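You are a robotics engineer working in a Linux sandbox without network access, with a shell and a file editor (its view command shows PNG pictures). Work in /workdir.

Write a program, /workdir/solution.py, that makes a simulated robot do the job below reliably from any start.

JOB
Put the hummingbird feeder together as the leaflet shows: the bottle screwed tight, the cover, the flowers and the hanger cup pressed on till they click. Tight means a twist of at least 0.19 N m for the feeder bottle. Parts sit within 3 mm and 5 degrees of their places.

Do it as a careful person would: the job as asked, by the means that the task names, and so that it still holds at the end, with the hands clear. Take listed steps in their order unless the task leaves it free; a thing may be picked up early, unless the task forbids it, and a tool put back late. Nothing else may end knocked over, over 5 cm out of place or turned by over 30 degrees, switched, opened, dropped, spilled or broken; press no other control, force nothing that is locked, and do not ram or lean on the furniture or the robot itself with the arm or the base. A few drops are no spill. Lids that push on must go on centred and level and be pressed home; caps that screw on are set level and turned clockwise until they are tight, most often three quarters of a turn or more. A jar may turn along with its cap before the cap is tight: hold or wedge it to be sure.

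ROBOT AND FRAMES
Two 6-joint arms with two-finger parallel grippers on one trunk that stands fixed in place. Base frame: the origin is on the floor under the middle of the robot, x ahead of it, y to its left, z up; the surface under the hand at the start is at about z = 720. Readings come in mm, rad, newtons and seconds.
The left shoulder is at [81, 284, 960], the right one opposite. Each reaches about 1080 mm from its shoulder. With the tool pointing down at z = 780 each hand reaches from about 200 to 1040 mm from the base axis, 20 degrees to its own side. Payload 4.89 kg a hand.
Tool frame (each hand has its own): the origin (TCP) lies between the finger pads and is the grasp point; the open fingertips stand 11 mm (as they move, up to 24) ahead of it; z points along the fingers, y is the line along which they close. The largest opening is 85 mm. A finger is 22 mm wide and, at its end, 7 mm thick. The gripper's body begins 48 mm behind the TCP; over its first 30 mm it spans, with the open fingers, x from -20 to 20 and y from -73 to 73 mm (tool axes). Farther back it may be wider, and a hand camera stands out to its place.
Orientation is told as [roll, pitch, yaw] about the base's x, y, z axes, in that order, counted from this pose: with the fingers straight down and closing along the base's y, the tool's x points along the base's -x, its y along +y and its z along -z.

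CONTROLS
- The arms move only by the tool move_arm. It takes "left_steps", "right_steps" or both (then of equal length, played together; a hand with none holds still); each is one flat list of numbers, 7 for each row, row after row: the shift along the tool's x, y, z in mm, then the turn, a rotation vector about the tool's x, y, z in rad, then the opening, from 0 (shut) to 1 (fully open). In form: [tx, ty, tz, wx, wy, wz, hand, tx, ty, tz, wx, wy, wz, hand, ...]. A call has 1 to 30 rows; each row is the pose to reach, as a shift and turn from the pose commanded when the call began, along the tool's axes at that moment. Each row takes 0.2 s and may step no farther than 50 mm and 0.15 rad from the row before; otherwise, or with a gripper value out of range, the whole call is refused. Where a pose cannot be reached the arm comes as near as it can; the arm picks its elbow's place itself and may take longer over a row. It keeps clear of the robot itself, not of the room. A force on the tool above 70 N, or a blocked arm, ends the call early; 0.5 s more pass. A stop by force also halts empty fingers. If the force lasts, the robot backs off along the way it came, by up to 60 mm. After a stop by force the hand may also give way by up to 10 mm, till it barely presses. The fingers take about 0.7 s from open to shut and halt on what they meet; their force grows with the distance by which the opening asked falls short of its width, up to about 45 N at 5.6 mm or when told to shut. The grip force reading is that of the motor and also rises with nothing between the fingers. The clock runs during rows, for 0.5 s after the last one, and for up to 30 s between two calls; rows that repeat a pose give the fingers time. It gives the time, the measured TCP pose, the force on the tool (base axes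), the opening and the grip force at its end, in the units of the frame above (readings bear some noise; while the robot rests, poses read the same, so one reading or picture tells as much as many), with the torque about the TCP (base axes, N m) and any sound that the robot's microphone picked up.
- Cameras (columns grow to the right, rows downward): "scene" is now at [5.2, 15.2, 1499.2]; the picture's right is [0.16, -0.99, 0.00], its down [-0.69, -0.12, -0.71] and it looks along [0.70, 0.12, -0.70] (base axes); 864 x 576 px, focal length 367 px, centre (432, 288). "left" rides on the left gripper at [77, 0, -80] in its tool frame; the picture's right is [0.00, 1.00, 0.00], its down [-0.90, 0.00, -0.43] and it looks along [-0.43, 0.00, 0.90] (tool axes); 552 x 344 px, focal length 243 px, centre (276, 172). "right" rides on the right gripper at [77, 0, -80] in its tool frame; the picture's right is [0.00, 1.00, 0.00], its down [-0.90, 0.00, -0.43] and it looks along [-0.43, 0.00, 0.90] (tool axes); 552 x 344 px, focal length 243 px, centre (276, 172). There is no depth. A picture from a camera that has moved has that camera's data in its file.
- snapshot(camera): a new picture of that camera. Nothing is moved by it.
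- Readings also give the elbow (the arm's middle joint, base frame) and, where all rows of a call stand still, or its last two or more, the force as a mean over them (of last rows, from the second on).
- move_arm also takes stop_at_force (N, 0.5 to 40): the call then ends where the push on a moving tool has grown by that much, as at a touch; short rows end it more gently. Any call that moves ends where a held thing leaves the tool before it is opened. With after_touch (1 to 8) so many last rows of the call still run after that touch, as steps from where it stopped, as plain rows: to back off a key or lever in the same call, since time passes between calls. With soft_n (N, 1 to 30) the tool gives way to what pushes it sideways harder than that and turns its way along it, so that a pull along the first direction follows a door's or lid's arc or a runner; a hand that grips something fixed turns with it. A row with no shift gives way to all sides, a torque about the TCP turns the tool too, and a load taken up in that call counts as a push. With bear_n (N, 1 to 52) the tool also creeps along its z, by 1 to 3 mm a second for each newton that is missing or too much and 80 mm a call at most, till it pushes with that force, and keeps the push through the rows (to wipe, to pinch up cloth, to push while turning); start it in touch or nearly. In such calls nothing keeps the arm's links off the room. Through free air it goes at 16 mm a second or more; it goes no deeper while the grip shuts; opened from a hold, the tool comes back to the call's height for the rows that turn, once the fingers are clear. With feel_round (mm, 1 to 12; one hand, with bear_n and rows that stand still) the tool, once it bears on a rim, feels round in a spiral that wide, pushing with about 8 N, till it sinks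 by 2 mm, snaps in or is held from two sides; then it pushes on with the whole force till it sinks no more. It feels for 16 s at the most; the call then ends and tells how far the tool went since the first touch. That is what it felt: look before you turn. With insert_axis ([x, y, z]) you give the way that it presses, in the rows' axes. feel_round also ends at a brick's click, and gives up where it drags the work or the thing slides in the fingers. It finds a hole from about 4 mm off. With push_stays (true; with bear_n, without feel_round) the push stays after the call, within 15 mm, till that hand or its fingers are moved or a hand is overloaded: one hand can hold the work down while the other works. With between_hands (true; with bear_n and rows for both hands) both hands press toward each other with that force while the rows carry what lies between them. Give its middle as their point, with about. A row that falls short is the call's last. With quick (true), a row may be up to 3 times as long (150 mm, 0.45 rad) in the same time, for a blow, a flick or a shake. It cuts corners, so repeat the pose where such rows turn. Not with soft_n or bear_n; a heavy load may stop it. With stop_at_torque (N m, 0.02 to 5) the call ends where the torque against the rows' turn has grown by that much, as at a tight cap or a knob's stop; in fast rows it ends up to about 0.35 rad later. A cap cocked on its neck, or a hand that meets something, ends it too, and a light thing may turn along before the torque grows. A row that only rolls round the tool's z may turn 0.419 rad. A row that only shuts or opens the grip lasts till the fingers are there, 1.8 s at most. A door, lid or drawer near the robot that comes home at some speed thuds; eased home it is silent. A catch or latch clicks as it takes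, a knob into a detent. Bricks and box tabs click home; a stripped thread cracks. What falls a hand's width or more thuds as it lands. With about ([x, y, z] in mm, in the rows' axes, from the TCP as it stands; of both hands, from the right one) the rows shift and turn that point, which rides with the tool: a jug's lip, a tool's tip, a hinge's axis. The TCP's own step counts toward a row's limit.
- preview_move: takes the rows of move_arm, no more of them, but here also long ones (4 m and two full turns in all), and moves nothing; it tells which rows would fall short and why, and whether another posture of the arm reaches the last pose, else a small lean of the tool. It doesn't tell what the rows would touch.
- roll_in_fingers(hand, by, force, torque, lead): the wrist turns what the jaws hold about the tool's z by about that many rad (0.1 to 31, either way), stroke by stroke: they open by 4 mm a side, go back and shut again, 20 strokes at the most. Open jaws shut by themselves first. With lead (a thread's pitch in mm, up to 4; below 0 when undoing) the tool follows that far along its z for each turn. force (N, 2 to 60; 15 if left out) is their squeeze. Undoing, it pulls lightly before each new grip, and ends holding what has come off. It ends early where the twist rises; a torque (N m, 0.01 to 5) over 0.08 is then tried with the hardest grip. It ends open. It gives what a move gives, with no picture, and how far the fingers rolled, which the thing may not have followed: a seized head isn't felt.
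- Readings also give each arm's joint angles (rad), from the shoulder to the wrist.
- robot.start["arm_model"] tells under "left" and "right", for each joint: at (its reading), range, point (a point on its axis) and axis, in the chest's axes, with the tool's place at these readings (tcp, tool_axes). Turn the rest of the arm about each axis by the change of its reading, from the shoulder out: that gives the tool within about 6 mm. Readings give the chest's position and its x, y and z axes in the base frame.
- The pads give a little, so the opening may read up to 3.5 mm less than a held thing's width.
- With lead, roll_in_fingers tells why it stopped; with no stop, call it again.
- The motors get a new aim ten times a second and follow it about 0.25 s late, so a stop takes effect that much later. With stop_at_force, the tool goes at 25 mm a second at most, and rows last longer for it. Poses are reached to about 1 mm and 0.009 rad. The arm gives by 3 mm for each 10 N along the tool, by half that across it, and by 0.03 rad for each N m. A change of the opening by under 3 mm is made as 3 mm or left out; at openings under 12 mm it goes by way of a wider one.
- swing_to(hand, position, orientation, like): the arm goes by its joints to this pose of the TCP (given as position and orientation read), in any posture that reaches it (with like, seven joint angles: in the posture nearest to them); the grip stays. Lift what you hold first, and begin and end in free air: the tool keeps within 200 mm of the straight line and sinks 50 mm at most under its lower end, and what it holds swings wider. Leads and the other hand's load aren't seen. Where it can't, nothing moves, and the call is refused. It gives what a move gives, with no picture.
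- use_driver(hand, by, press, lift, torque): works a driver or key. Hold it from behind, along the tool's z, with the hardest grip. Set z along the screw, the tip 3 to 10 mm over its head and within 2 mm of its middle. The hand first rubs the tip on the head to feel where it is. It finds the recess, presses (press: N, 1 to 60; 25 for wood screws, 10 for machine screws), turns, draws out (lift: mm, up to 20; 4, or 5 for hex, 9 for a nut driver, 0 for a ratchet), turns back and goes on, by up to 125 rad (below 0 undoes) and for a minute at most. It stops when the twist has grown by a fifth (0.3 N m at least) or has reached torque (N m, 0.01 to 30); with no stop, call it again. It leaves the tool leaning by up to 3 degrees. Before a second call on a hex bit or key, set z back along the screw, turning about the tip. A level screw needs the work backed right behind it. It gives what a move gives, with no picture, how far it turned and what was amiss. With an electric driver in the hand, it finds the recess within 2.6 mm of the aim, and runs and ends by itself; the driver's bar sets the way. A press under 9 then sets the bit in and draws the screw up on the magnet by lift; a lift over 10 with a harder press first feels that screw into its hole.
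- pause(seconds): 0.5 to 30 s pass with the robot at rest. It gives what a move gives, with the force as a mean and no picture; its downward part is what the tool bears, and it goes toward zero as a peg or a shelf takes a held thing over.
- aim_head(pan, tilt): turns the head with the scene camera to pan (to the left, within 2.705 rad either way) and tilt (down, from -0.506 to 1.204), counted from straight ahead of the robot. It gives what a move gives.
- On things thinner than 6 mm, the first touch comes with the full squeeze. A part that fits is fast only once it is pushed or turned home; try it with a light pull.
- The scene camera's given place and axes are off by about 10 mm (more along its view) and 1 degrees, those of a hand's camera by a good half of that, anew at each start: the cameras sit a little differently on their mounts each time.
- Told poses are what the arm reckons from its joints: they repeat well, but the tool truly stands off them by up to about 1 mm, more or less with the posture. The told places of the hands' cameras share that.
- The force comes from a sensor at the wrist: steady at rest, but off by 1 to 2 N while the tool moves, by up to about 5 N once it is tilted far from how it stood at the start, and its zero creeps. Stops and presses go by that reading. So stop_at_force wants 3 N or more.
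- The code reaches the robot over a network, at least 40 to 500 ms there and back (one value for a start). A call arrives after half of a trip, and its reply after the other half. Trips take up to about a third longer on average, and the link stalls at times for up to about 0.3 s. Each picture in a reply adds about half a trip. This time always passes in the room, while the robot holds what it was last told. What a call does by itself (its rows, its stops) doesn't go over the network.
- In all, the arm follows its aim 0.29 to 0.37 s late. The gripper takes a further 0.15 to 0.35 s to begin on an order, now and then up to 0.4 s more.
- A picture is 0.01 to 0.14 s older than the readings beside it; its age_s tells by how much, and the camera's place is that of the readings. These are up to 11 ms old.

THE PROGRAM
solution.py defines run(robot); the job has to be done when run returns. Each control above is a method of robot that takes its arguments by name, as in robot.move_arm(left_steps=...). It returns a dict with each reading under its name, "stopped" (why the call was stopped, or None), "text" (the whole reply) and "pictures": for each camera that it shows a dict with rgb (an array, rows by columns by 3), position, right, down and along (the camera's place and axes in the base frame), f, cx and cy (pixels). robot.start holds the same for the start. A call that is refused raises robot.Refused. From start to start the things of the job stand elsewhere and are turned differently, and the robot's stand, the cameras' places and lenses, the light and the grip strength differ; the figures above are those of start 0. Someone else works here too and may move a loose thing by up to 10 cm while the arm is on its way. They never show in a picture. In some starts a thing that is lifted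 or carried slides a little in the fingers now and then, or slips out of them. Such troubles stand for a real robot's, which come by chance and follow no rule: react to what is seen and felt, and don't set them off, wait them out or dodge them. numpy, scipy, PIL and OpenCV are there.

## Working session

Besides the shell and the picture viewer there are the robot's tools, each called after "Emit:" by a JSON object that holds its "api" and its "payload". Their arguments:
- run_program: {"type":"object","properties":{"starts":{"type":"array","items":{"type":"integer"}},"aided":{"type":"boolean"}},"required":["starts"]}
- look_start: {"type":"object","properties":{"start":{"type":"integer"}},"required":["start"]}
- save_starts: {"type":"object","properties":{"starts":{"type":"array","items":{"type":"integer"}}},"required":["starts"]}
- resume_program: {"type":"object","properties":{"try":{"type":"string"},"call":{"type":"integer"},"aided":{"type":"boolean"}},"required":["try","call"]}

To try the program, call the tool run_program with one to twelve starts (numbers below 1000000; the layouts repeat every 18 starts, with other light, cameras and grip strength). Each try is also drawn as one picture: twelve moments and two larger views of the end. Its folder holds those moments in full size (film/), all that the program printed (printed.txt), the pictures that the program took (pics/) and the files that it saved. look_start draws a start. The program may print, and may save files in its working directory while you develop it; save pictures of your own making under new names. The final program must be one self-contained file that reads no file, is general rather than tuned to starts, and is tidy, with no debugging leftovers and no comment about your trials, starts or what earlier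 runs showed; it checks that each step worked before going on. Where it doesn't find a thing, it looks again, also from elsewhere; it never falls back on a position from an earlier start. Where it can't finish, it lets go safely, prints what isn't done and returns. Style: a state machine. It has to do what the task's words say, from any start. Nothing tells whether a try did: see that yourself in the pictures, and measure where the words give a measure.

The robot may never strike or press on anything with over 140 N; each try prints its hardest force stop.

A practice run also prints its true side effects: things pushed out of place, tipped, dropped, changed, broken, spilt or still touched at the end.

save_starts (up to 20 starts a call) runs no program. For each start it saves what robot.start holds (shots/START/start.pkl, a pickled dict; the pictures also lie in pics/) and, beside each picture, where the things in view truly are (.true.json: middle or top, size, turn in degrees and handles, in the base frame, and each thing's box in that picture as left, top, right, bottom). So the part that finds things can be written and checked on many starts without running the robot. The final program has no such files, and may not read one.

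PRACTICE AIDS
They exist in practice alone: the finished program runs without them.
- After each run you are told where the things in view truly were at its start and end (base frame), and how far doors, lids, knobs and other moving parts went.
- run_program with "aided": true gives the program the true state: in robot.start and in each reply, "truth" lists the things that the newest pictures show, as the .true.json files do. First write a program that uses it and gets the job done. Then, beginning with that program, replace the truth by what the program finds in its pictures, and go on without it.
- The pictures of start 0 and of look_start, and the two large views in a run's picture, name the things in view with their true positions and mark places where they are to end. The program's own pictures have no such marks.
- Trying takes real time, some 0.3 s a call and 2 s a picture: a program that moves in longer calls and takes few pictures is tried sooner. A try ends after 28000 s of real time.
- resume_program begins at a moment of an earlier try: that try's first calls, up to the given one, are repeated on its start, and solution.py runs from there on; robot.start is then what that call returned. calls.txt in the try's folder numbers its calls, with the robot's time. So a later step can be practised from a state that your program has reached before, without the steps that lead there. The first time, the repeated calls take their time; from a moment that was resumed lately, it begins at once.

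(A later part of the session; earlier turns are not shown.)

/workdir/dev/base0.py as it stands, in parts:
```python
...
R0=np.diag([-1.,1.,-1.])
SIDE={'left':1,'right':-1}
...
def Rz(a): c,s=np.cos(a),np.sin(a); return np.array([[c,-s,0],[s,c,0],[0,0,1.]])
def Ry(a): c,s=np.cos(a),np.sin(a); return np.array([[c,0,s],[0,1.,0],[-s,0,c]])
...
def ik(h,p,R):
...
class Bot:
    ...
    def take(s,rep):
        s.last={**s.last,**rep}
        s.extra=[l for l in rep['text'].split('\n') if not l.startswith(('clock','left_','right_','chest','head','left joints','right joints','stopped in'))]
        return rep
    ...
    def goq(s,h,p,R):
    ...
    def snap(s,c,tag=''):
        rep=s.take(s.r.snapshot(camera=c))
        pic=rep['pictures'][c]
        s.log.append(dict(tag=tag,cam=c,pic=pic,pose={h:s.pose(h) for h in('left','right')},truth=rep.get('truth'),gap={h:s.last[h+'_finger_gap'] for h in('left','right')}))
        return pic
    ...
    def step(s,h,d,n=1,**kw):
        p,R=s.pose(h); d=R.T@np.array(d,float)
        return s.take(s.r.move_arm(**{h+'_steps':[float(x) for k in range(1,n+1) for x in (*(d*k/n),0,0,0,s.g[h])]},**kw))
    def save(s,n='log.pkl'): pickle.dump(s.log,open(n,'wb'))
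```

View /tmp/a.png

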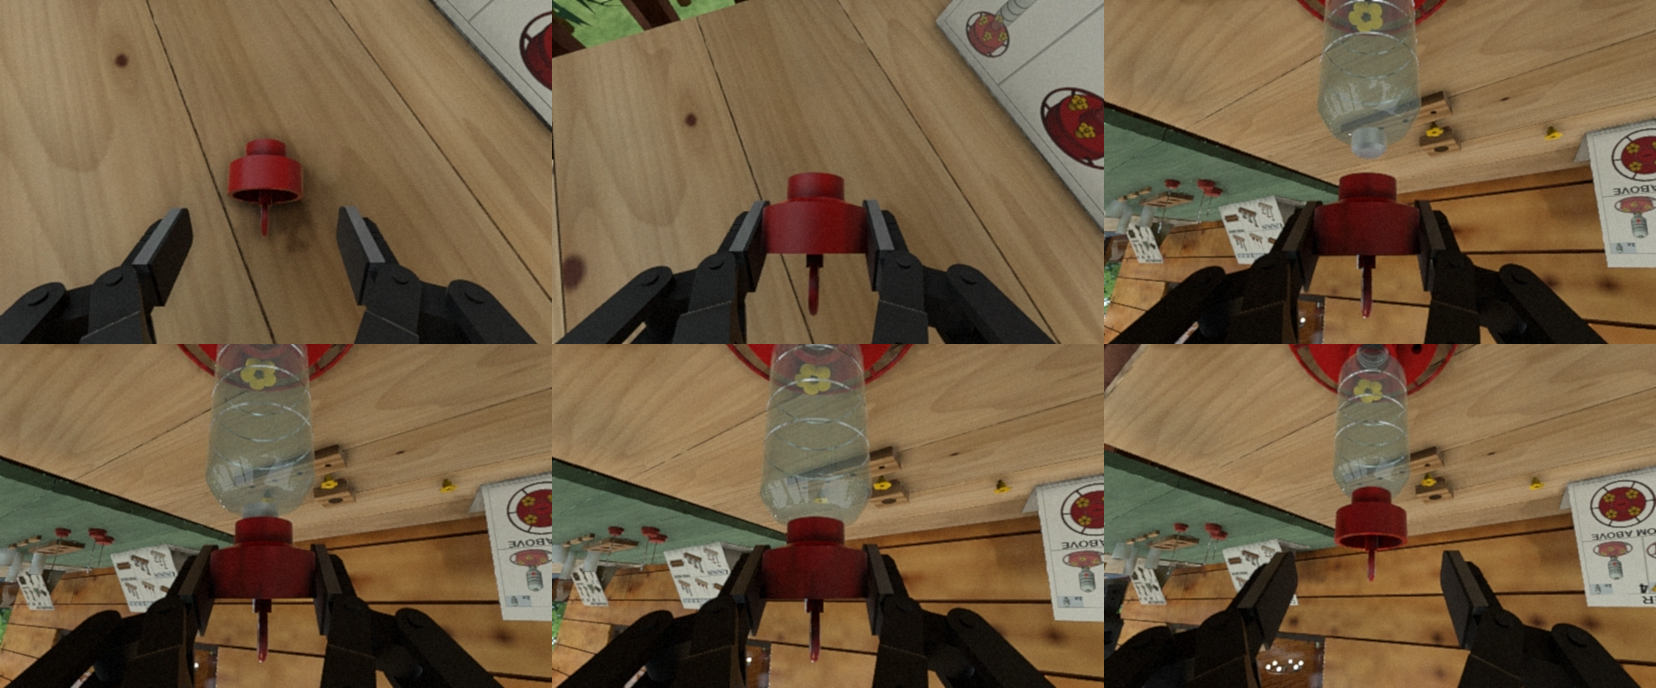

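```bash
cd /workdir; ls; echo ----; cat dev/base0.py; echo ----; cat dev/vis0.py
```

```text
dev
pics
runs
shots
solution.py
start0
----
import numpy as np, pickle, time, os, sys
from scipy.spatial.transform import Rotation as Rot
R0=np.diag([-1.,1.,-1.])
SIDE={'left':1,'right':-1}
def R_of(rpy): return Rot.from_euler('xyz',rpy).as_matrix()@R0
def rpy_of(R): return Rot.from_matrix(R@R0).as_euler('xyz')
def Rz(a): c,s=np.cos(a),np.sin(a); return np.array([[c,-s,0],[s,c,0],[0,0,1.]])
def Ry(a): c,s=np.cos(a),np.sin(a); return np.array([[c,0,s],[0,1.,0],[-s,0,c]])
def Rx(a): c,s=np.cos(a),np.sin(a); return np.array([[1.,0,0],[0,c,-s],[0,s,c]])
def fk(h,q):
    s=SIDE[h]; A=Rz(-s*q[0]); th=q[1]+q[2]-q[3]
    R=A@Ry(th)@Rx(s*(q[4]-np.pi/2))@Rz(s*q[5])@R0
    W=np.array([425*np.sin(q[1])+392*np.sin(q[1]+q[2])+100*np.cos(th),-134*s,425*np.cos(q[1])+392*np.cos(q[1]+q[2])-100*np.sin(th)])
    return np.array([60,420*s,960])+A@W+242*R[:,2],R
def ik(h,p,R):
    s=SIDE[h]; W=np.array(p)-242*R[:,2]-[60,420*s,960]
    d=np.hypot(W[0],W[1])
    phi=np.arctan2(W[1],W[0])+s*np.arcsin(134/d)
    M=Rz(-phi)@R@R0
    al=np.arcsin(-M[1,2]); th=np.arctan2(M[0,2],M[2,2]); ga=np.arctan2(M[1,0],M[1,1])
    r=np.sqrt(d*d-134**2)-100*np.cos(th); z=W[2]+100*np.sin(th)
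    c=(r*r+z*z-425**2-392**2)/(2*425*392)
    if abs(c)>0.99: return None
    e=np.arccos(c); q1=np.arctan2(r,z)-np.arctan2(392*np.sin(e),425+392*c)
    return np.array([-s*phi,q1,e,q1+e-th,np.pi/2+s*al,s*ga])
class Bot:
    def __init__(s,robot):
        s.r=robot; s.last=dict(robot.start); s.g={}
        for h in('left','right'):
            s.g[h]=min(1,s.last[h+'_finger_gap']/85)
        s.log=[]; s.extra=[]
    def pose(s,h): return np.array(s.last[h+'_position'],float),R_of(s.last[h+'_orientation'])
    def q(s,h): return np.delete(s.last[h+'_joint angles'],2)
    def take(s,rep):
        s.last={**s.last,**rep}
        s.extra=[l for l in rep['text'].split('\n') if not l.startswith(('clock','left_','right_','chest','head','left joints','right joints','stopped in'))]
        return rep
    def rows(s,h,poses,**kw):
        p0,Rr=s.pose(h)
        rows=[[*(Rr.T@(p-p0)),*Rot.from_matrix(Rr.T@R).as_rotvec(),s.g[h]] for p,R in poses]
        return s.take(s.r.move_arm(**{h+'_steps':[float(x) for r in rows for x in r]},**kw))
    def go(s,h,p=None,R=None,g=None,v=45,w=0.14,hold=0,**kw):
        p0,Rr=s.pose(h)
        p=p0 if p is None else np.array(p,float); R=Rr if R is None else R
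        if ik(h,p,R) is None: print('unreachable',h,p); return None
        if g is not None: s.g[h]=g
        while True:
            p0,Rr=s.pose(h)
            d=p-p0; rv=Rot.from_matrix(Rr.T@R).as_rotvec()
            n=max(1,int(np.ceil(max(np.linalg.norm(d)/v,np.linalg.norm(rv)/w))))
            m=min(n,30-hold)
            rep=s.rows(h,[(p0+d*min(k,m)/n,Rr@Rot.from_rotvec(rv*min(k,m)/n).as_matrix()) for k in range(1,m+1+hold)],**kw)
            if rep['stopped'] or m==n: return rep
    def goq(s,h,p,R):
        q1=ik(h,p,R)
        if q1 is None: print('unreachable',h,p); return None
        while True:
            q0=s.q(h); p0,_=s.pose(h)
            n=max(1,int(np.ceil(max(np.linalg.norm(p-p0)/45,np.abs(q1-q0)[3:].sum()/0.14+abs(q1[0]-q0[0])/.14))))
            m=min(n,20)
            rep=s.rows(h,[(p0+(p-p0)*k/n,fk(h,q0+(q1-q0)*k/n)[1]) for k in range(1,m+1)])
            if rep['stopped'] or m==n: return rep
    def grip(s,h,g):
        s.g[h]=g
        return s.take(s.r.move_arm(**{h+'_steps':[0,0,0,0,0,0,float(g)]}))
    def snap(s,c,tag=''):
        rep=s.take(s.r.snapshot(camera=c))
        pic=rep['pictures'][c]
        s.log.append(dict(tag=tag,cam=c,pic=pic,pose={h:s.pose(h) for h in('left','right')},truth=rep.get('truth'),gap={h:s.last[h+'_finger_gap'] for h in('left','right')}))
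        return pic
    def st(s,h,tag=''):
        L=s.last
        print(tag,'t',L['clock'],L[h+'_position'],L[h+'_orientation'],'F',L[h+'_contact_force'],'T',L[h+'_torque'],'gap',L[h+'_finger_gap'],L[h+'_grip_force'],(L['stopped'] or '')[:90],s.extra)
    def look(s,h,c,yaw,pitch,dist,tag,u=0,v=0):
        R=Rz(yaw)@Ry(pitch)@R0
        p=np.array(c)-R@(np.array([77,0,-80])+dist*(np.array([-.43,u,.9])+v*np.array([-.9,0,-.43])))
        if s.goq(h,p,R) is None: return
        a=s.last[h+'_position']; s.take(s.r.pause(seconds=1)); s.snap(h,tag)
        print(tag,np.round(p,1),a,s.last[h+'_position'],s.last['stopped'])
    def truth(s,c='scene',names=None):
        s.snap(c)
        T=s.last['truth']
        for t in T:
            if names and any(n in t['name'] for n in names): print('   TRUE',t['name'],t['centre'],t['yaw'],t['tilt'],t['foot_top_z'])
        return T
    def step(s,h,d,n=1,**kw):
        p,R=s.pose(h); d=R.T@np.array(d,float)
        return s.take(s.r.move_arm(**{h+'_steps':[float(x) for k in range(1,n+1) for x in (*(d*k/n),0,0,0,s.g[h])]},**kw))
    def save(s,n='log.pkl'): pickle.dump(s.log,open(n,'wb'))
----
import numpy as np, cv2, pickle
from scipy.spatial.transform import Rotation as Rot
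from scipy.optimize import least_squares
from PIL import Image
def rot(v): return Rot.from_rotvec(v).as_matrix()
def circle(r,z,x=0,y=0,n=64):
    a=np.arange(n)*2*np.pi/n
    return np.stack([x+r*np.cos(a),y+r*np.sin(a),np.full(n,float(z))],1)
def lathe(*rz,x=0,y=0,n=64): return np.vstack([circle(r,z,x,y,n) for r,z in rz])
class View:
    def __init__(s,pic,corr=np.zeros(6)):
        s.rgb=pic['rgb']; s.f=pic['f']; s.c=np.array([pic['cx'],pic['cy']])-0.5
        s.p0=np.array(pic['position']); A=np.stack([pic['right'],pic['down'],pic['along']],1)
        u,_,vt=np.linalg.svd(A); s.A0=u@vt; s.set(corr)
        s.im=s.rgb.astype('f4')
        f=cv2.GaussianBlur(s.im,(0,0),0.7)+6
        a=np.log(f[...,0]/f[...,1]); b=np.log(f[...,2]/f[...,1])
        m=(a>0.08)&(a<0.45)&(b<-0.12)&(b>-0.6)&(f[...,1]>50)
        s.a=a-np.median(a[m]); s.b=b-np.median(b[m]); s.v=f.max(2)/np.median(f[...,0][m])
    def set(s,corr):
        s.p=s.p0+s.A0@corr[:3]; s.A=s.A0@rot(corr[3:6])
    def proj(s,P):
        Q=(P-s.p)@s.A
        return s.c+s.f*Q[...,:2]/Q[...,2:]
    def mask(s,k):
        if k=='red': return s.a>0.5
        if k=='yellow': return (s.b<-0.33)&(s.a<0.12)
        if k=='clear': return (s.b-s.a>0.22)&(s.v>0.35)
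        if k=='black': return (s.b-s.a>0.22)
def sample(im,xy):
    return cv2.remap(im,xy[...,0].astype('f4'),xy[...,1].astype('f4'),cv2.INTER_LINEAR,borderMode=cv2.BORDER_REPLICATE)
def edge_points(v,m,w=2.5,dark=True):
    cs,_=cv2.findContours(m.astype('u1'),cv2.RETR_EXTERNAL,cv2.CHAIN_APPROX_NONE)
    x=np.vstack([c[:,0] for c in cs]).astype(float)
    g=cv2.GaussianBlur(m.astype('f4'),(0,0),1.5)
    n=-np.stack([sample(cv2.Sobel(g,-1,1,0),x[None])[0],sample(cv2.Sobel(g,-1,0,1),x[None])[0]],1)
    n/=np.linalg.norm(n,axis=1,keepdims=True)+1e-9
    x=x+0.5*n
    t=np.linspace(-w,w,11)
    for _ in range(2):
        pr=sample(v.im,x[:,None]+t[None,:,None]*n[:,None])
        fg,bg=pr[:,:2].mean(1),pr[:,-2:].mean(1); d=fg-bg
        al=(((pr-bg[:,None])*d[:,None]).sum(2)/((d*d).sum(1)[:,None]+1e-6)).clip(0,1)
        x=x+n*((al.mean(1)-0.5)*11*(t[1]-t[0]))[:,None]
    H,W=m.shape
    ok=(x[:,0]>3)&(x[:,1]>3)&(x[:,0]<W-4)&(x[:,1]<H-4)
    if dark:
        o=(x+3*n)[None]
        ok&=~((sample(v.b-v.a,o)[0]>0.2)&(sample(v.v,o)[0]<0.6))
    return x[ok]
def sdist(v,prims,x):
    out=[]
    for P in prims:
        uv=v.proj(P); h=uv[cv2.convexHull(uv.astype('f4'),returnPoints=False)[:,0]]
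        e=np.roll(h,-1,0)-h; n=np.stack([e[:,1],-e[:,0]],1); n/=np.linalg.norm(n,axis=1,keepdims=True)+1e-12
        out.append((x@n.T-(n*h).sum(1)).max(1))
    return np.min(out,0)
def blob(m,uv):
    n,lab,st,cen=cv2.connectedComponentsWithStats(m.astype('u1'))
    ys,xs=np.nonzero(m); k=np.argmin((xs-uv[0])**2+(ys-uv[1])**2)
    return lab==lab[ys[k],xs[k]]
def draw(v,prims,pts=None,s=3,box=None):
    im=cv2.resize(v.rgb,None,fx=s,fy=s,interpolation=cv2.INTER_CUBIC)
    for P in prims:
        uv=(v.proj(P)+.5)*s-.5
        cv2.polylines(im,[(cv2.convexHull(uv.astype('f4'))*16).astype('i4')],True,(0,255,255),1,cv2.LINE_AA,4)
    if pts is not None:
        for p in ((pts+.5)*s-.5).round().astype(int): im[p[1],p[0]]=(0,0,255)
    if box: 
        x,y,w,h=box; im=im[int(y*s):int((y+h)*s),int(x*s):int((x+w)*s)]
    return im
```

```bash
cd /workdir; ls dev runs shots; cat solution.py | tail -80; ls /tmp/*.py; cat shots/0/pics/000_scene.true.json | head -80
```

```text
dev:
base0.py
vis0.py

runs:
002_start0
003_start0
004_start0
005_start8
006_start8
007_start8
008_start8
009_start8
010_start8
011_start8
012_start8
013_start8
014_start8
015_start8

shots:
0
1
10
11
12
13
14
15
16
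17
2
3
4
5
6
7
8
9
        return rep
    def rows(s,h,poses,**kw):
        p0,Rr=s.pose(h)
        rows=[[*(Rr.T@(p-p0)),*Rot.from_matrix(Rr.T@R).as_rotvec(),s.g[h]] for p,R in poses]
        return s.take(s.r.move_arm(**{h+'_steps':[float(x) for r in rows for x in r]},**kw))
    def go(s,h,p=None,R=None,g=None,v=45,w=0.14,hold=0,**kw):
        p0,Rr=s.pose(h)
        p=p0 if p is None else np.array(p,float); R=Rr if R is None else R
        if ik(h,p,R) is None: print('unreachable',h,p); return None
        if g is not None: s.g[h]=g
        while True:
            p0,Rr=s.pose(h)
            d=p-p0; rv=Rot.from_matrix(Rr.T@R).as_rotvec()
            n=max(1,int(np.ceil(max(np.linalg.norm(d)/v,np.linalg.norm(rv)/w))))
            m=min(n,30-hold)
            rep=s.rows(h,[(p0+d*min(k,m)/n,Rr@Rot.from_rotvec(rv*min(k,m)/n).as_matrix()) for k in range(1,m+1+hold)],**kw)
            if rep['stopped'] or m==n: return rep
    def goq(s,h,p,R):
        q1=ik(h,p,R)
        if q1 is None: print('unreachable',h,p); return None
        while True:
            q0=s.q(h); p0,_=s.pose(h)
            n=max(1,int(np.ceil(max(np.linalg.norm(p-p0)/45,np.abs(q1-q0)[3:].sum()/0.14+abs(q1[0]-q0[0])/.14))))
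            m=min(n,20)
            rep=s.rows(h,[(p0+(p-p0)*k/n,fk(h,q0+(q1-q0)*k/n)[1]) for k in range(1,m+1)])
            if rep['stopped'] or m==n: return rep
    def grip(s,h,g):
        s.g[h]=g
        return s.take(s.r.move_arm(**{h+'_steps':[0,0,0,0,0,0,float(g)]}))
    def snap(s,c,tag=''):
        rep=s.take(s.r.snapshot(camera=c))
        pic=rep['pictures'][c]
        s.log.append(dict(tag=tag,cam=c,pic=pic,pose={h:s.pose(h) for h in('left','right')},truth=rep.get('truth'),gap={h:s.last[h+'_finger_gap'] for h in('left','right')}))
        return pic
    def st(s,h,tag=''):
        L=s.last
        print(tag,'t',L['clock'],L[h+'_position'],L[h+'_orientation'],'F',L[h+'_contact_force'],'T',L[h+'_torque'],'gap',L[h+'_finger_gap'],L[h+'_grip_force'],(L['stopped'] or '')[:90],s.extra)
    def look(s,h,c,yaw,pitch,dist,tag,u=0,v=0):
        R=Rz(yaw)@Ry(pitch)@R0
        p=np.array(c)-R@(np.array([77,0,-80])+dist*(np.array([-.43,u,.9])+v*np.array([-.9,0,-.43])))
        if s.goq(h,p,R) is None: return
        a=s.last[h+'_position']; s.take(s.r.pause(seconds=1)); s.snap(h,tag)
        print(tag,np.round(p,1),a,s.last[h+'_position'],s.last['stopped'])
    def truth(s,c='scene',names=None):
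        s.snap(c)
        T=s.last['truth']
        for t in T:
            if names and any(n in t['name'] for n in names): print('   TRUE',t['name'],t['centre'],t['yaw'],t['tilt'],t['foot_top_z'])
        return T
    def step(s,h,d,n=1,**kw):
        p,R=s.pose(h); d=R.T@np.array(d,float)
        return s.take(s.r.move_arm(**{h+'_steps':[float(x) for k in range(1,n+1) for x in (*(d*k/n),0,0,0,s.g[h])]},**kw))
    def save(s,n='log.pkl'): pickle.dump(s.log,open(n,'wb'))
def get(T,n): return [t for t in T if n in t['name']]
def frame(z,x):
    z=np.array(z,float); z/=np.linalg.norm(z); x=np.array(x,float); x-=z*(x@z); x/=np.linalg.norm(x)
    return np.stack([x,np.cross(z,x),z],1)
def run(robot):
    b=Bot(robot); h='left'; Z=np.array([0,0,1.])
    T=b.truth('scene',['r bottle','dish','cup']); S=np.array(get(T,'r bottle')[0]['centre'])*[1,1,0]
    a=np.radians(-114); ax=np.array([np.cos(a),np.sin(a),0])
    R=frame(-ax-Z,Z)
    g=np.array([855,532,744])-5*ax-6*R[:,2]
    b.grip(h,.85); b.goq(h,g-60*R[:,2]+40*Z,R); b.go(h,g-50*R[:,2]); b.truth(h,['cup'])
    b.go(h,g,v=10,stop_at_force=6); b.st(h,'down'); b.grip(h,0); b.st(h,'grip')
    b.go(h,g+[0,0,80]); b.truth(h,['cup']); b.go(h,g+[-100,-100,250])
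    az=np.radians(-30); u=np.array([np.cos(az),np.sin(az),0])
    R=frame(u-Z,-Z)
    p=S+[0,0,911+24.5+15]-6*R[:,2]
    b.goq(h,p+30*Z,R); b.go(h,p); c=get(b.truth(h,['cup','r bottle']),'cup')[0]
    p=b.pose(h)[0]+(S-c['centre'])*[1,1,0]
    for off in ([3,0,0],[0,-2,0],[0,0,0]):
        b.go(h,p+off); b.step(h,[0,0,-28],n=14,stop_at_force=5); b.st(h,'touch'); b.truth(h,['cup','r bottle'])
        if any(off): b.step(h,[0,0,20],n=4)
    for k in range(22):
        b.step(h,[0,0,-1.5]); b.st(h,'push')
        if b.extra or b.last[h+'_contact_force'][2]>45: break
    b.truth(h,['cup','r bottle'])
    b.grip(h,.85); b.go(h,b.pose(h)[0]-60*R[:,2]); b.truth(h,['cup','r bottle'])
    b.save()
/tmp/col.py
/tmp/m1.py
/tmp/m1b.py
/tmp/m1c.py
/tmp/m1d.py
/tmp/m2.py
/tmp/mont.py
{"time_s": 0.0, "things": [{"name": "feeder dish", "centre": [889.0, 127.0, 733.0], "size": [167.0, 166.0, 26.0], "yaw": -84.0, "tilt": 0, "foot_top_z": [720.0, 746.0], "box": [415, 251, 468, 286]}, {"name": "feeder cover", "centre": [624.0, 499.0, 736.0], "size": [118.0, 118.0, 33.0], "yaw": 126.0, "tilt": 0, "foot_top_z": [720.0, 753.0], "box": [272, 302, 317, 335]}, {"name": "feeder flower", "centre": [762.0, 29.0, 732.0], "size": [30.0, 28.0, 24.0], "yaw": 82.0, "tilt": 0, "foot_top_z": [720.0, 744.0], "box": [464, 295, 474, 305]}, {"name": "feeder flower", "centre": [931.0, -176.0, 732.0], "size": [30.0, 28.0, 24.0], "yaw": 179.0, "tilt": 0, "foot_top_z": [720.0, 744.0], "box": [534, 265, 544, 274]}, {"name": "feeder flower", "centre": [880.0, -151.0, 732.0], "size": [30.0, 28.0, 24.0], "yaw": -11.0, "tilt": 0, "foot_top_z": [720.0, 744.0], "box": [527, 275, 537, 284]}, {"name": "feeder flower", "centre": [672.0, -232.0, 732.0], "size": [30.0, 28.0, 24.0], "yaw": 130.0, "tilt": 0, "foot_top_z": [720.0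, 744.0], "box": [560, 330, 572, 341]}, {"name": "feeder bottle", "centre": [685.0, 131.0, 748.0], "size": [56.0, 56.0, 160.0], "yaw": -125.0, "tilt": 90, "foot_top_z": [716.0, 780.0], "box": [406, 294, 453, 333]}, {"name": "hanger cup", "centre": [800.0, 313.0, 744.0], "size": [48.0, 48.0, 59.0], "yaw": -146.0, "tilt": 92, "foot_top_z": [719.0, 768.0], "box": [367, 269, 384, 286]}, {"name": "flower block", "centre": [725.0, -115.0, 729.0], "size": [200.0, 50.0, 18.0], "yaw": -90.0, "tilt": 0, "foot_top_z": [720.0, 738.0], "box": [482, 305, 558, 331]}, {"name": "bottle block", "centre": [860.0, -70.0, 732.0], "size": [70.0, 70.0, 24.0], "yaw": -90.0, "tilt": 0, "foot_top_z": [720.0, 744.0], "box": [492, 271, 516, 294]}]}
```

View /workdir/start0/pics/000_scene.png

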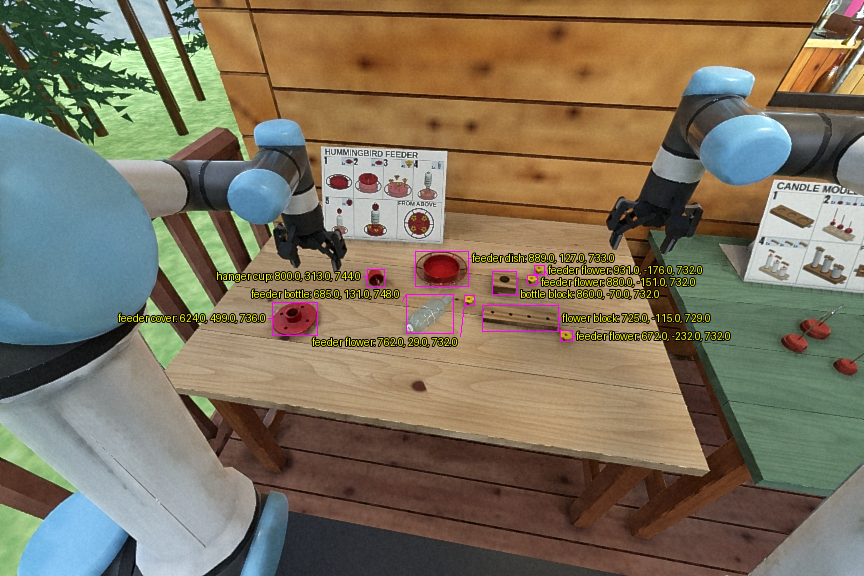

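```bash
cd /workdir; python3 - <<'E'
import json,pickle,numpy as np
for s in range(18):
    T={}
    allt=[]
    for c in('scene','left','right'):
        for t in json.load(open(f'shots/{s}/pics/000_{c}.true.json'))['things']:
            k=(t['name'],tuple(t['centre']))
            T[k]=t
    st=pickle.load(open(f'shots/{s}/start.pkl','rb'))
    print(s,'chest',st['chest position'] if 'chest position' in st else [k for k in st if 'chest' in k],'L',st['left_position'],'R',st['right_position'])
    print('   ',' '.join(f"{k[0].split()[-1][:3] if 'block' not in k[0] else k[0][0].upper()+'B'}({k[1][0]:.0f},{k[1][1]:.0f}|{t['yaw']:.0f}"+(f",t{t['tilt']}" if t['tilt'] not in(0,90,92) else '')+')' for k,t in sorted(T.items())))
print(st.keys())
E
```

```text
0 chest [-0.0, 0.1, 960.0] L [588.8, 366.1, 971.2] R [646.7, -290.8, 1060.8]
    BB(860,-70|-90) bot(685,131|-125) cov(624,499|126) dis(889,127|-84) flo(672,-232|130) flo(762,29|82) flo(880,-151|-11) flo(931,-176|179) FB(725,-115|-90) cup(800,313|-146)
1 chest [0.2, -0.1, 960.3] L [620.0, 386.8, 968.0] R [620.2, -156.0, 997.9]
    BB(960,-120|-90) bot(957,37|-23) cov(956,282|78) dis(723,312|-47) flo(657,18|119) flo(703,-181|139) flo(852,-332|161) flo(926,-310|-144) FB(825,-165|-90) cup(891,513|153)
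2 chest [-0.0, 0.1, 960.0] L [572.3, 231.5, 1011.8] R [604.0, -306.7, 1024.2]
    BB(810,-120|-90) bot(833,-338|65) cov(582,233|150) dis(791,122|-118) flo(613,-239|-41) flo(627,13|-56) flo(763,-251|-86) flo(912,-231|-18) FB(675,-165|-90) cup(796,435|-42)
3 chest [0.1, 0.0, 960.0] L [596.1, 270.0, 970.6] R [516.8, -216.7, 1061.3]
    bot(744,-81|1) cov(627,278|4) dis(822,170|30) flo(677,16|159) flo(841,-229|47) flo(896,-1|-67) flo(905,-144|136) FB(675,-115|-90) cup(647,158|165)
4 chest [0.0, 0.1, 960.1] L [626.4, 132.8, 1057.9] R [692.1, -369.5, 1042.7]
    BB(860,-170|-90) bot(918,-307|142) cov(911,243|166) dis(775,20|-109) flo(650,-157|-179) flo(665,-294|77) flo(934,-173|-112) flo(1030,-131|-121) FB(725,-215|-90) cup(678,334|-18)
5 chest [-0.0, 0.2, 960.1] L [644.5, 447.6, 990.1] R [607.1, -201.5, 962.2]
    BB(860,30|-90) bot(847,-151|-164) cov(669,433|-47) dis(803,206|-91) flo(624,202|90) flo(638,73|48) flo(670,135|-133) flo(984,120|-40) FB(725,-15|-90) cup(854,394|95)
6 chest [-0.1, -0.0, 960.0] L [630.8, 460.9, 1051.0] R [535.5, -165.8, 1020.4]
    BB(810,-70|-90) bot(943,-50|53) cov(840,360|81) dis(615,234|123) flo(650,-118|-126) flo(795,-217|119) flo(882,143|129) flo(890,86|-163) FB(676,-154|-107) cup(797,185|109)
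7 chest [0.0, 0.2, 959.9] L [575.3, 462.7, 991.2] R [538.2, -156.0, 1066.0]
    bot(958,153|-63) cov(737,383|30) dis(715,197|88) flo(672,-41|-28,t62) flo(786,57|145) flo(796,-141|-63) flo(864,276|54) FB(716,-45|-93) cup(701,607|-135)
8 chest [0.1, -0.1, 959.9] L [560.9, 401.7, 995.2] R [558.3, -53.4, 1021.6]
    bot(737,33|11) cov(910,396|71) dis(678,305|107) flo(739,-87|47) flo(883,41|91) flo(886,-94|55) flo(1022,233|122) FB(825,-15|-90) cup(855,532|-114)
9 chest [0.0, 0.1, 960.0] L [681.3, 283.1, 1021.4] R [621.2, -262.9, 1031.5]
    bot(801,-92|17) cov(851,348|-92) dis(845,159|-80) flo(599,-71|35) flo(630,60|135) flo(659,111|-91) flo(864,-193|96) FB(725,-65|-90) cup(702,512|172)
10 chest [-0.1, -0.0, 959.9] L [698.2, 286.2, 1009.7] R [724.2, -355.4, 1004.6]
    BB(860,-70|-90) bot(736,-269|-158,t93) cov(627,523|-162) dis(807,234|-168) flo(650,-203|-35) flo(650,-19|138) flo(805,21|83) flo(889,-174|147) FB(725,-115|-90) cup(624,274|-100) lea(1046,349|-96)
11 chest [-0.0, -0.0, 960.0] L [576.8, 286.7, 1028.8] R [528.8, -185.1, 1057.1]
    bot(693,19|-100) cov(890,401|111) dis(911,177|-174) flo(699,-116|107) flo(725,142|-166) flo(852,-263|-176) flo(962,13|45) FB(825,-115|-90) cup(759,265|-177)
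12 chest [-0.1, 0.1, 960.1] L [530.3, 181.7, 1038.3] R [601.0, -321.9, 1054.7]
    bot(1054,-129|5) cov(937,390|-160) dis(877,156|88) flo(672,-66|-105) flo(697,-173|-27) flo(855,-97|-151) flo(884,-206|124) FB(775,-65|-90) cup(840,550|-150)
13 chest [-0.1, -0.1, 960.1] L [694.2, 265.4, 980.3] R [676.6, -362.6, 1005.3]
    bot(731,-310|-78) cov(713,323|102) dis(927,114|-169) flo(742,-117|74,t180) flo(743,76|13) flo(789,-12|94) flo(968,-197|59) FB(665,-100|-106) cup(908,309|32)
14 chest [0.1, -0.0, 959.9] L [597.2, 484.8, 968.7] R [661.1, -63.3, 961.7]
    BB(910,30|-90) bot(969,400|18) cov(771,580|-19) dis(783,223|72) flo(690,29|78) flo(727,402|-167) flo(818,-210|127) flo(981,43|61) FB(775,-15|-90) cup(863,457|85)
15 chest [-0.1, -0.0, 960.1] L [573.9, 192.2, 1043.8] R [693.6, -390.0, 1063.7]
    bot(871,-188|101) cov(889,296|143) dis(881,47|101) flo(560,-274|-75) flo(667,0|170) flo(760,-262|-90) flo(876,-302|-132) FB(725,-165|-90) cup(541,284|95)
16 chest [-0.1, -0.0, 959.9] L [480.5, 347.1, 977.0] R [535.0, -166.4, 1053.9]
    bot(1017,65|9) cov(747,497|-91) dis(704,251|96) flo(525,154|-144) flo(660,-60|146) flo(802,126|-92) flo(888,182|-15) FB(725,-15|-90)
17 chest [-0.0, 0.1, 960.1] L [568.7, 404.9, 970.3] R [529.7, -183.6, 1059.4]
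    bot(991,15|5) cov(751,414|-47) dis(880,195|92) flo(582,51|-157) flo(724,30|168) flo(730,158|157) flo(815,71|-27) FB(775,-65|-90) cup(766,575|-49)
dict_keys(['stopped', 'text', 'clock', 'left_position', 'left_orientation', 'left_contact_force', 'left_torque', 'left_finger_gap', 'left_grip_force', 'left_joint angles', 'left_elbow', 'right_position', 'right_orientation', 'right_contact_force', 'right_torque', 'right_finger_gap', 'right_grip_force', 'right_joint angles', 'right_elbow', 'chest position', 'chest axes', 'head pan, tilt', 'pictures', 'arm_model'])
```

```bash
cd /workdir; cat > /tmp/sheet.py <<'E'
import pickle,sys,numpy as np,cv2
from PIL import Image
def sheet(ims,cols,out,labels=None):
    h=max(i.shape[0] for i in ims); w=max(i.shape[1] for i in ims)
    rows=(len(ims)+cols-1)//cols
    S=np.zeros((rows*h,cols*w,3),'u1')
    for k,i in enumerate(ims):
        i=np.ascontiguousarray(i).copy()
        if labels: cv2.putText(i,str(labels[k]),(4,14),0,.45,(255,255,255),1,cv2.LINE_AA)
        S[k//cols*h:k//cols*h+i.shape[0],k%cols*w:k%cols*w+i.shape[1]]=i
    Image.fromarray(S).save(out)
E
python3 - <<'E'
import sys; sys.path.insert(0,'/tmp')
from sheet import *
for r in('003_start0','005_start8','006_start8','007_start8','015_start8'):
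    L=pickle.load(open(f'/workdir/runs/{r}/log.pkl','rb'))
    print(r,[(i,e['cam'][0],e['tag']) for i,e in enumerate(L)][:45] if r!='003_start0' else len(L))
L=pickle.load(open('/workdir/runs/003_start0/log.pkl','rb'))
ims=[L[i]['pic']['rgb'] for i in(1,10,15,20,28,32)]
sheet(ims,3,'/tmp/a.png')
E
```

```text
003_start0 33
005_start8 [(0, 'l', ''), (1, 'l', ''), (2, 'l', ''), (3, 'l', ''), (4, 'r', ''), (5, 'r', 'pre'), (6, 'r', 'grip'), (7, 'r', '')]
006_start8 [(0, 'l', 'dish'), (1, 'l', ''), (2, 'l', ''), (3, 'l', ''), (4, 'l', ''), (5, 'l', ''), (6, 'l', ''), (7, 'r', ''), (8, 'r', ''), (9, 'r', ''), (10, 'r', ''), (11, 'r', ''), (12, 'r', '')]
007_start8 [(0, 'r', ''), (1, 'r', ''), (2, 'r', ''), (3, 's', ''), (4, 'r', ''), (5, 'r', ''), (6, 'r', ''), (7, 'r', ''), (8, 'r', ''), (9, 'r', '')]
015_start8 [(0, 's', ''), (1, 'l', ''), (2, 'l', ''), (3, 'l', ''), (4, 'l', ''), (5, 'l', ''), (6, 'l', ''), (7, 'l', ''), (8, 'l', '')]
```

View /tmp/a.png

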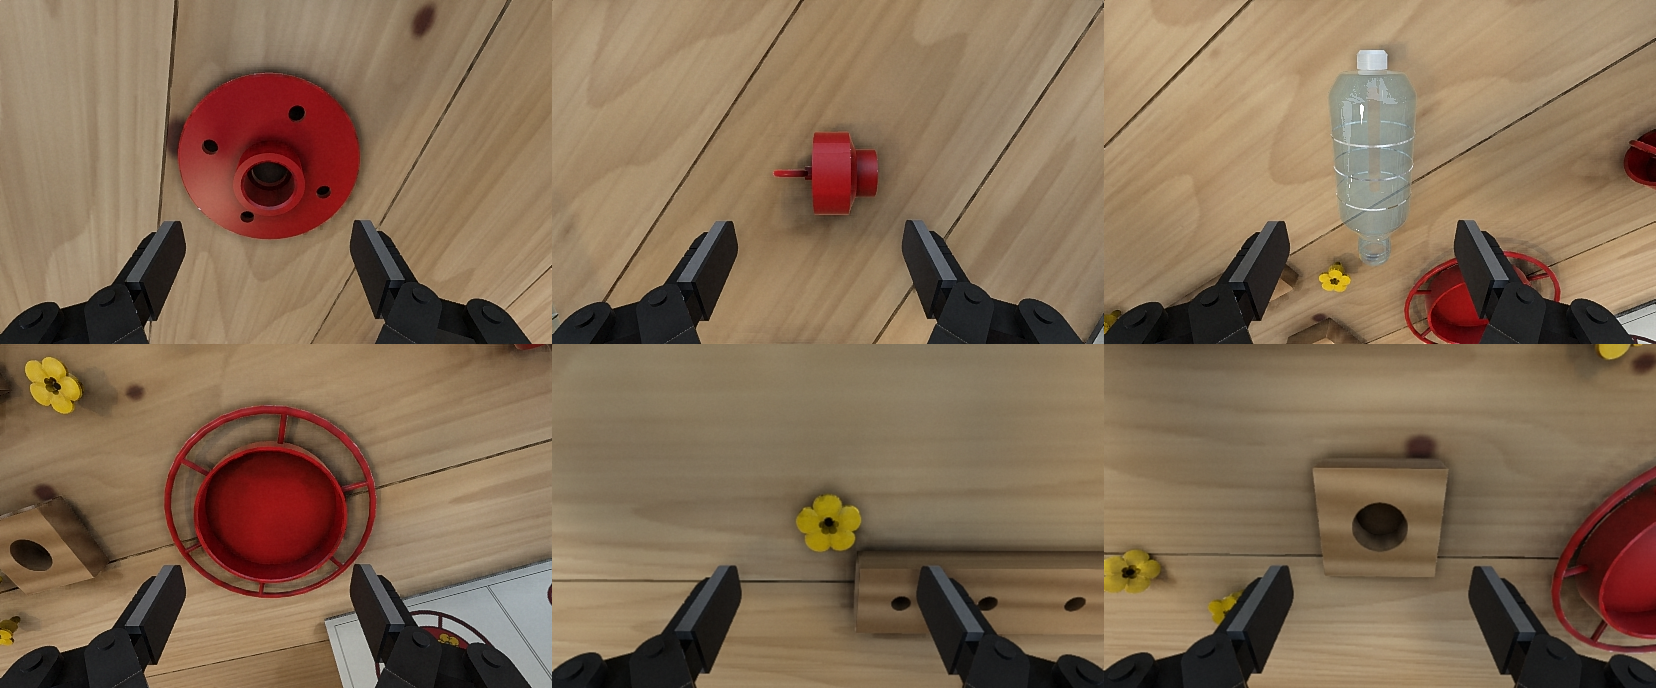

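```bash
cd /workdir; python3 - <<'E'
import json
for s in range(18):
    for c in('scene','left','right'):
        for t in json.load(open(f'shots/{s}/pics/000_{c}.true.json'))['things']:
            if not any(k in t['name'] for k in('feeder ','cup','block')) or 'leaf' in t['name']: print(s,c,t)
E
cp dev/base0.py solution.py; cat >> solution.py <<'E'
def lookat(b,h,c,dist,tag,dyaw=0):
    base=np.array([60,420*SIDE[h],0]); az=np.arctan2(c[1]-base[1],c[0]-base[0])
    for lean in (0,.15,.3,.45,.6,.75):
        R=Rz(az)@Ry(-lean)@Rz(dyaw)@R0
        p=np.array(c)-R@(np.array([77,0,-80])+dist*np.array([-.27,0,.963]))
        if ik(h,p+[12,0,0],R) is not None: break
    else: return
    b.goq(h,p,R); b.take(b.r.pause(seconds=.5)); b.snap(h,tag)
def park(b,h): b.goq(h,np.array([450,600*SIDE[h],1080.]),Rz(.3*SIDE[h])@R0)
def run(robot):
    b=Bot(robot)
    for h in SIDE: park(b,h)
    b.take(robot.aim_head(pan=.1,tilt=.8))
    b.snap('scene','scene'); T=b.last['truth']
    for h,pts in (('left',[(650,450),(900,450),(900,200),(650,200)]),('right',[(650,-200),(900,-200),(900,20),(650,20)])):
        for x,y in pts: lookat(b,h,[x,y,720],400,'survey')
        for t in T:
            c=t['centre']
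            if ('feeder ' in t['name'] or 'cup' in t['name']) and (c[1]>100)==(h=='left'):
                lookat(b,h,c,215 if 'flower' not in t['name'] else 190,t['name'])
        b.step(h,[0,0,100],n=3); park(b,h)
    b.save()
E
```

```text
10 scene {'name': 'leaflet', 'centre': [1046.0, 349.0, 853.0], 'size': [420.0, 193.0, 265.0], 'yaw': -96.0, 'tilt': 0, 'foot_top_z': [720.0, 985.0], 'box': [321, 150, 446, 252]}
10 left {'name': 'leaflet', 'centre': [1046.0, 349.0, 853.0], 'size': [420.0, 193.0, 265.0], 'yaw': -96.0, 'tilt': 0, 'foot_top_z': [720.0, 985.0], 'box': [181, 234, 414, 344]}
10 right {'name': 'leaflet', 'centre': [1046.0, 349.0, 853.0], 'size': [420.0, 193.0, 265.0], 'yaw': -96.0, 'tilt': 0, 'foot_top_z': [720.0, 985.0], 'box': [498, 227, 552, 306]}
```

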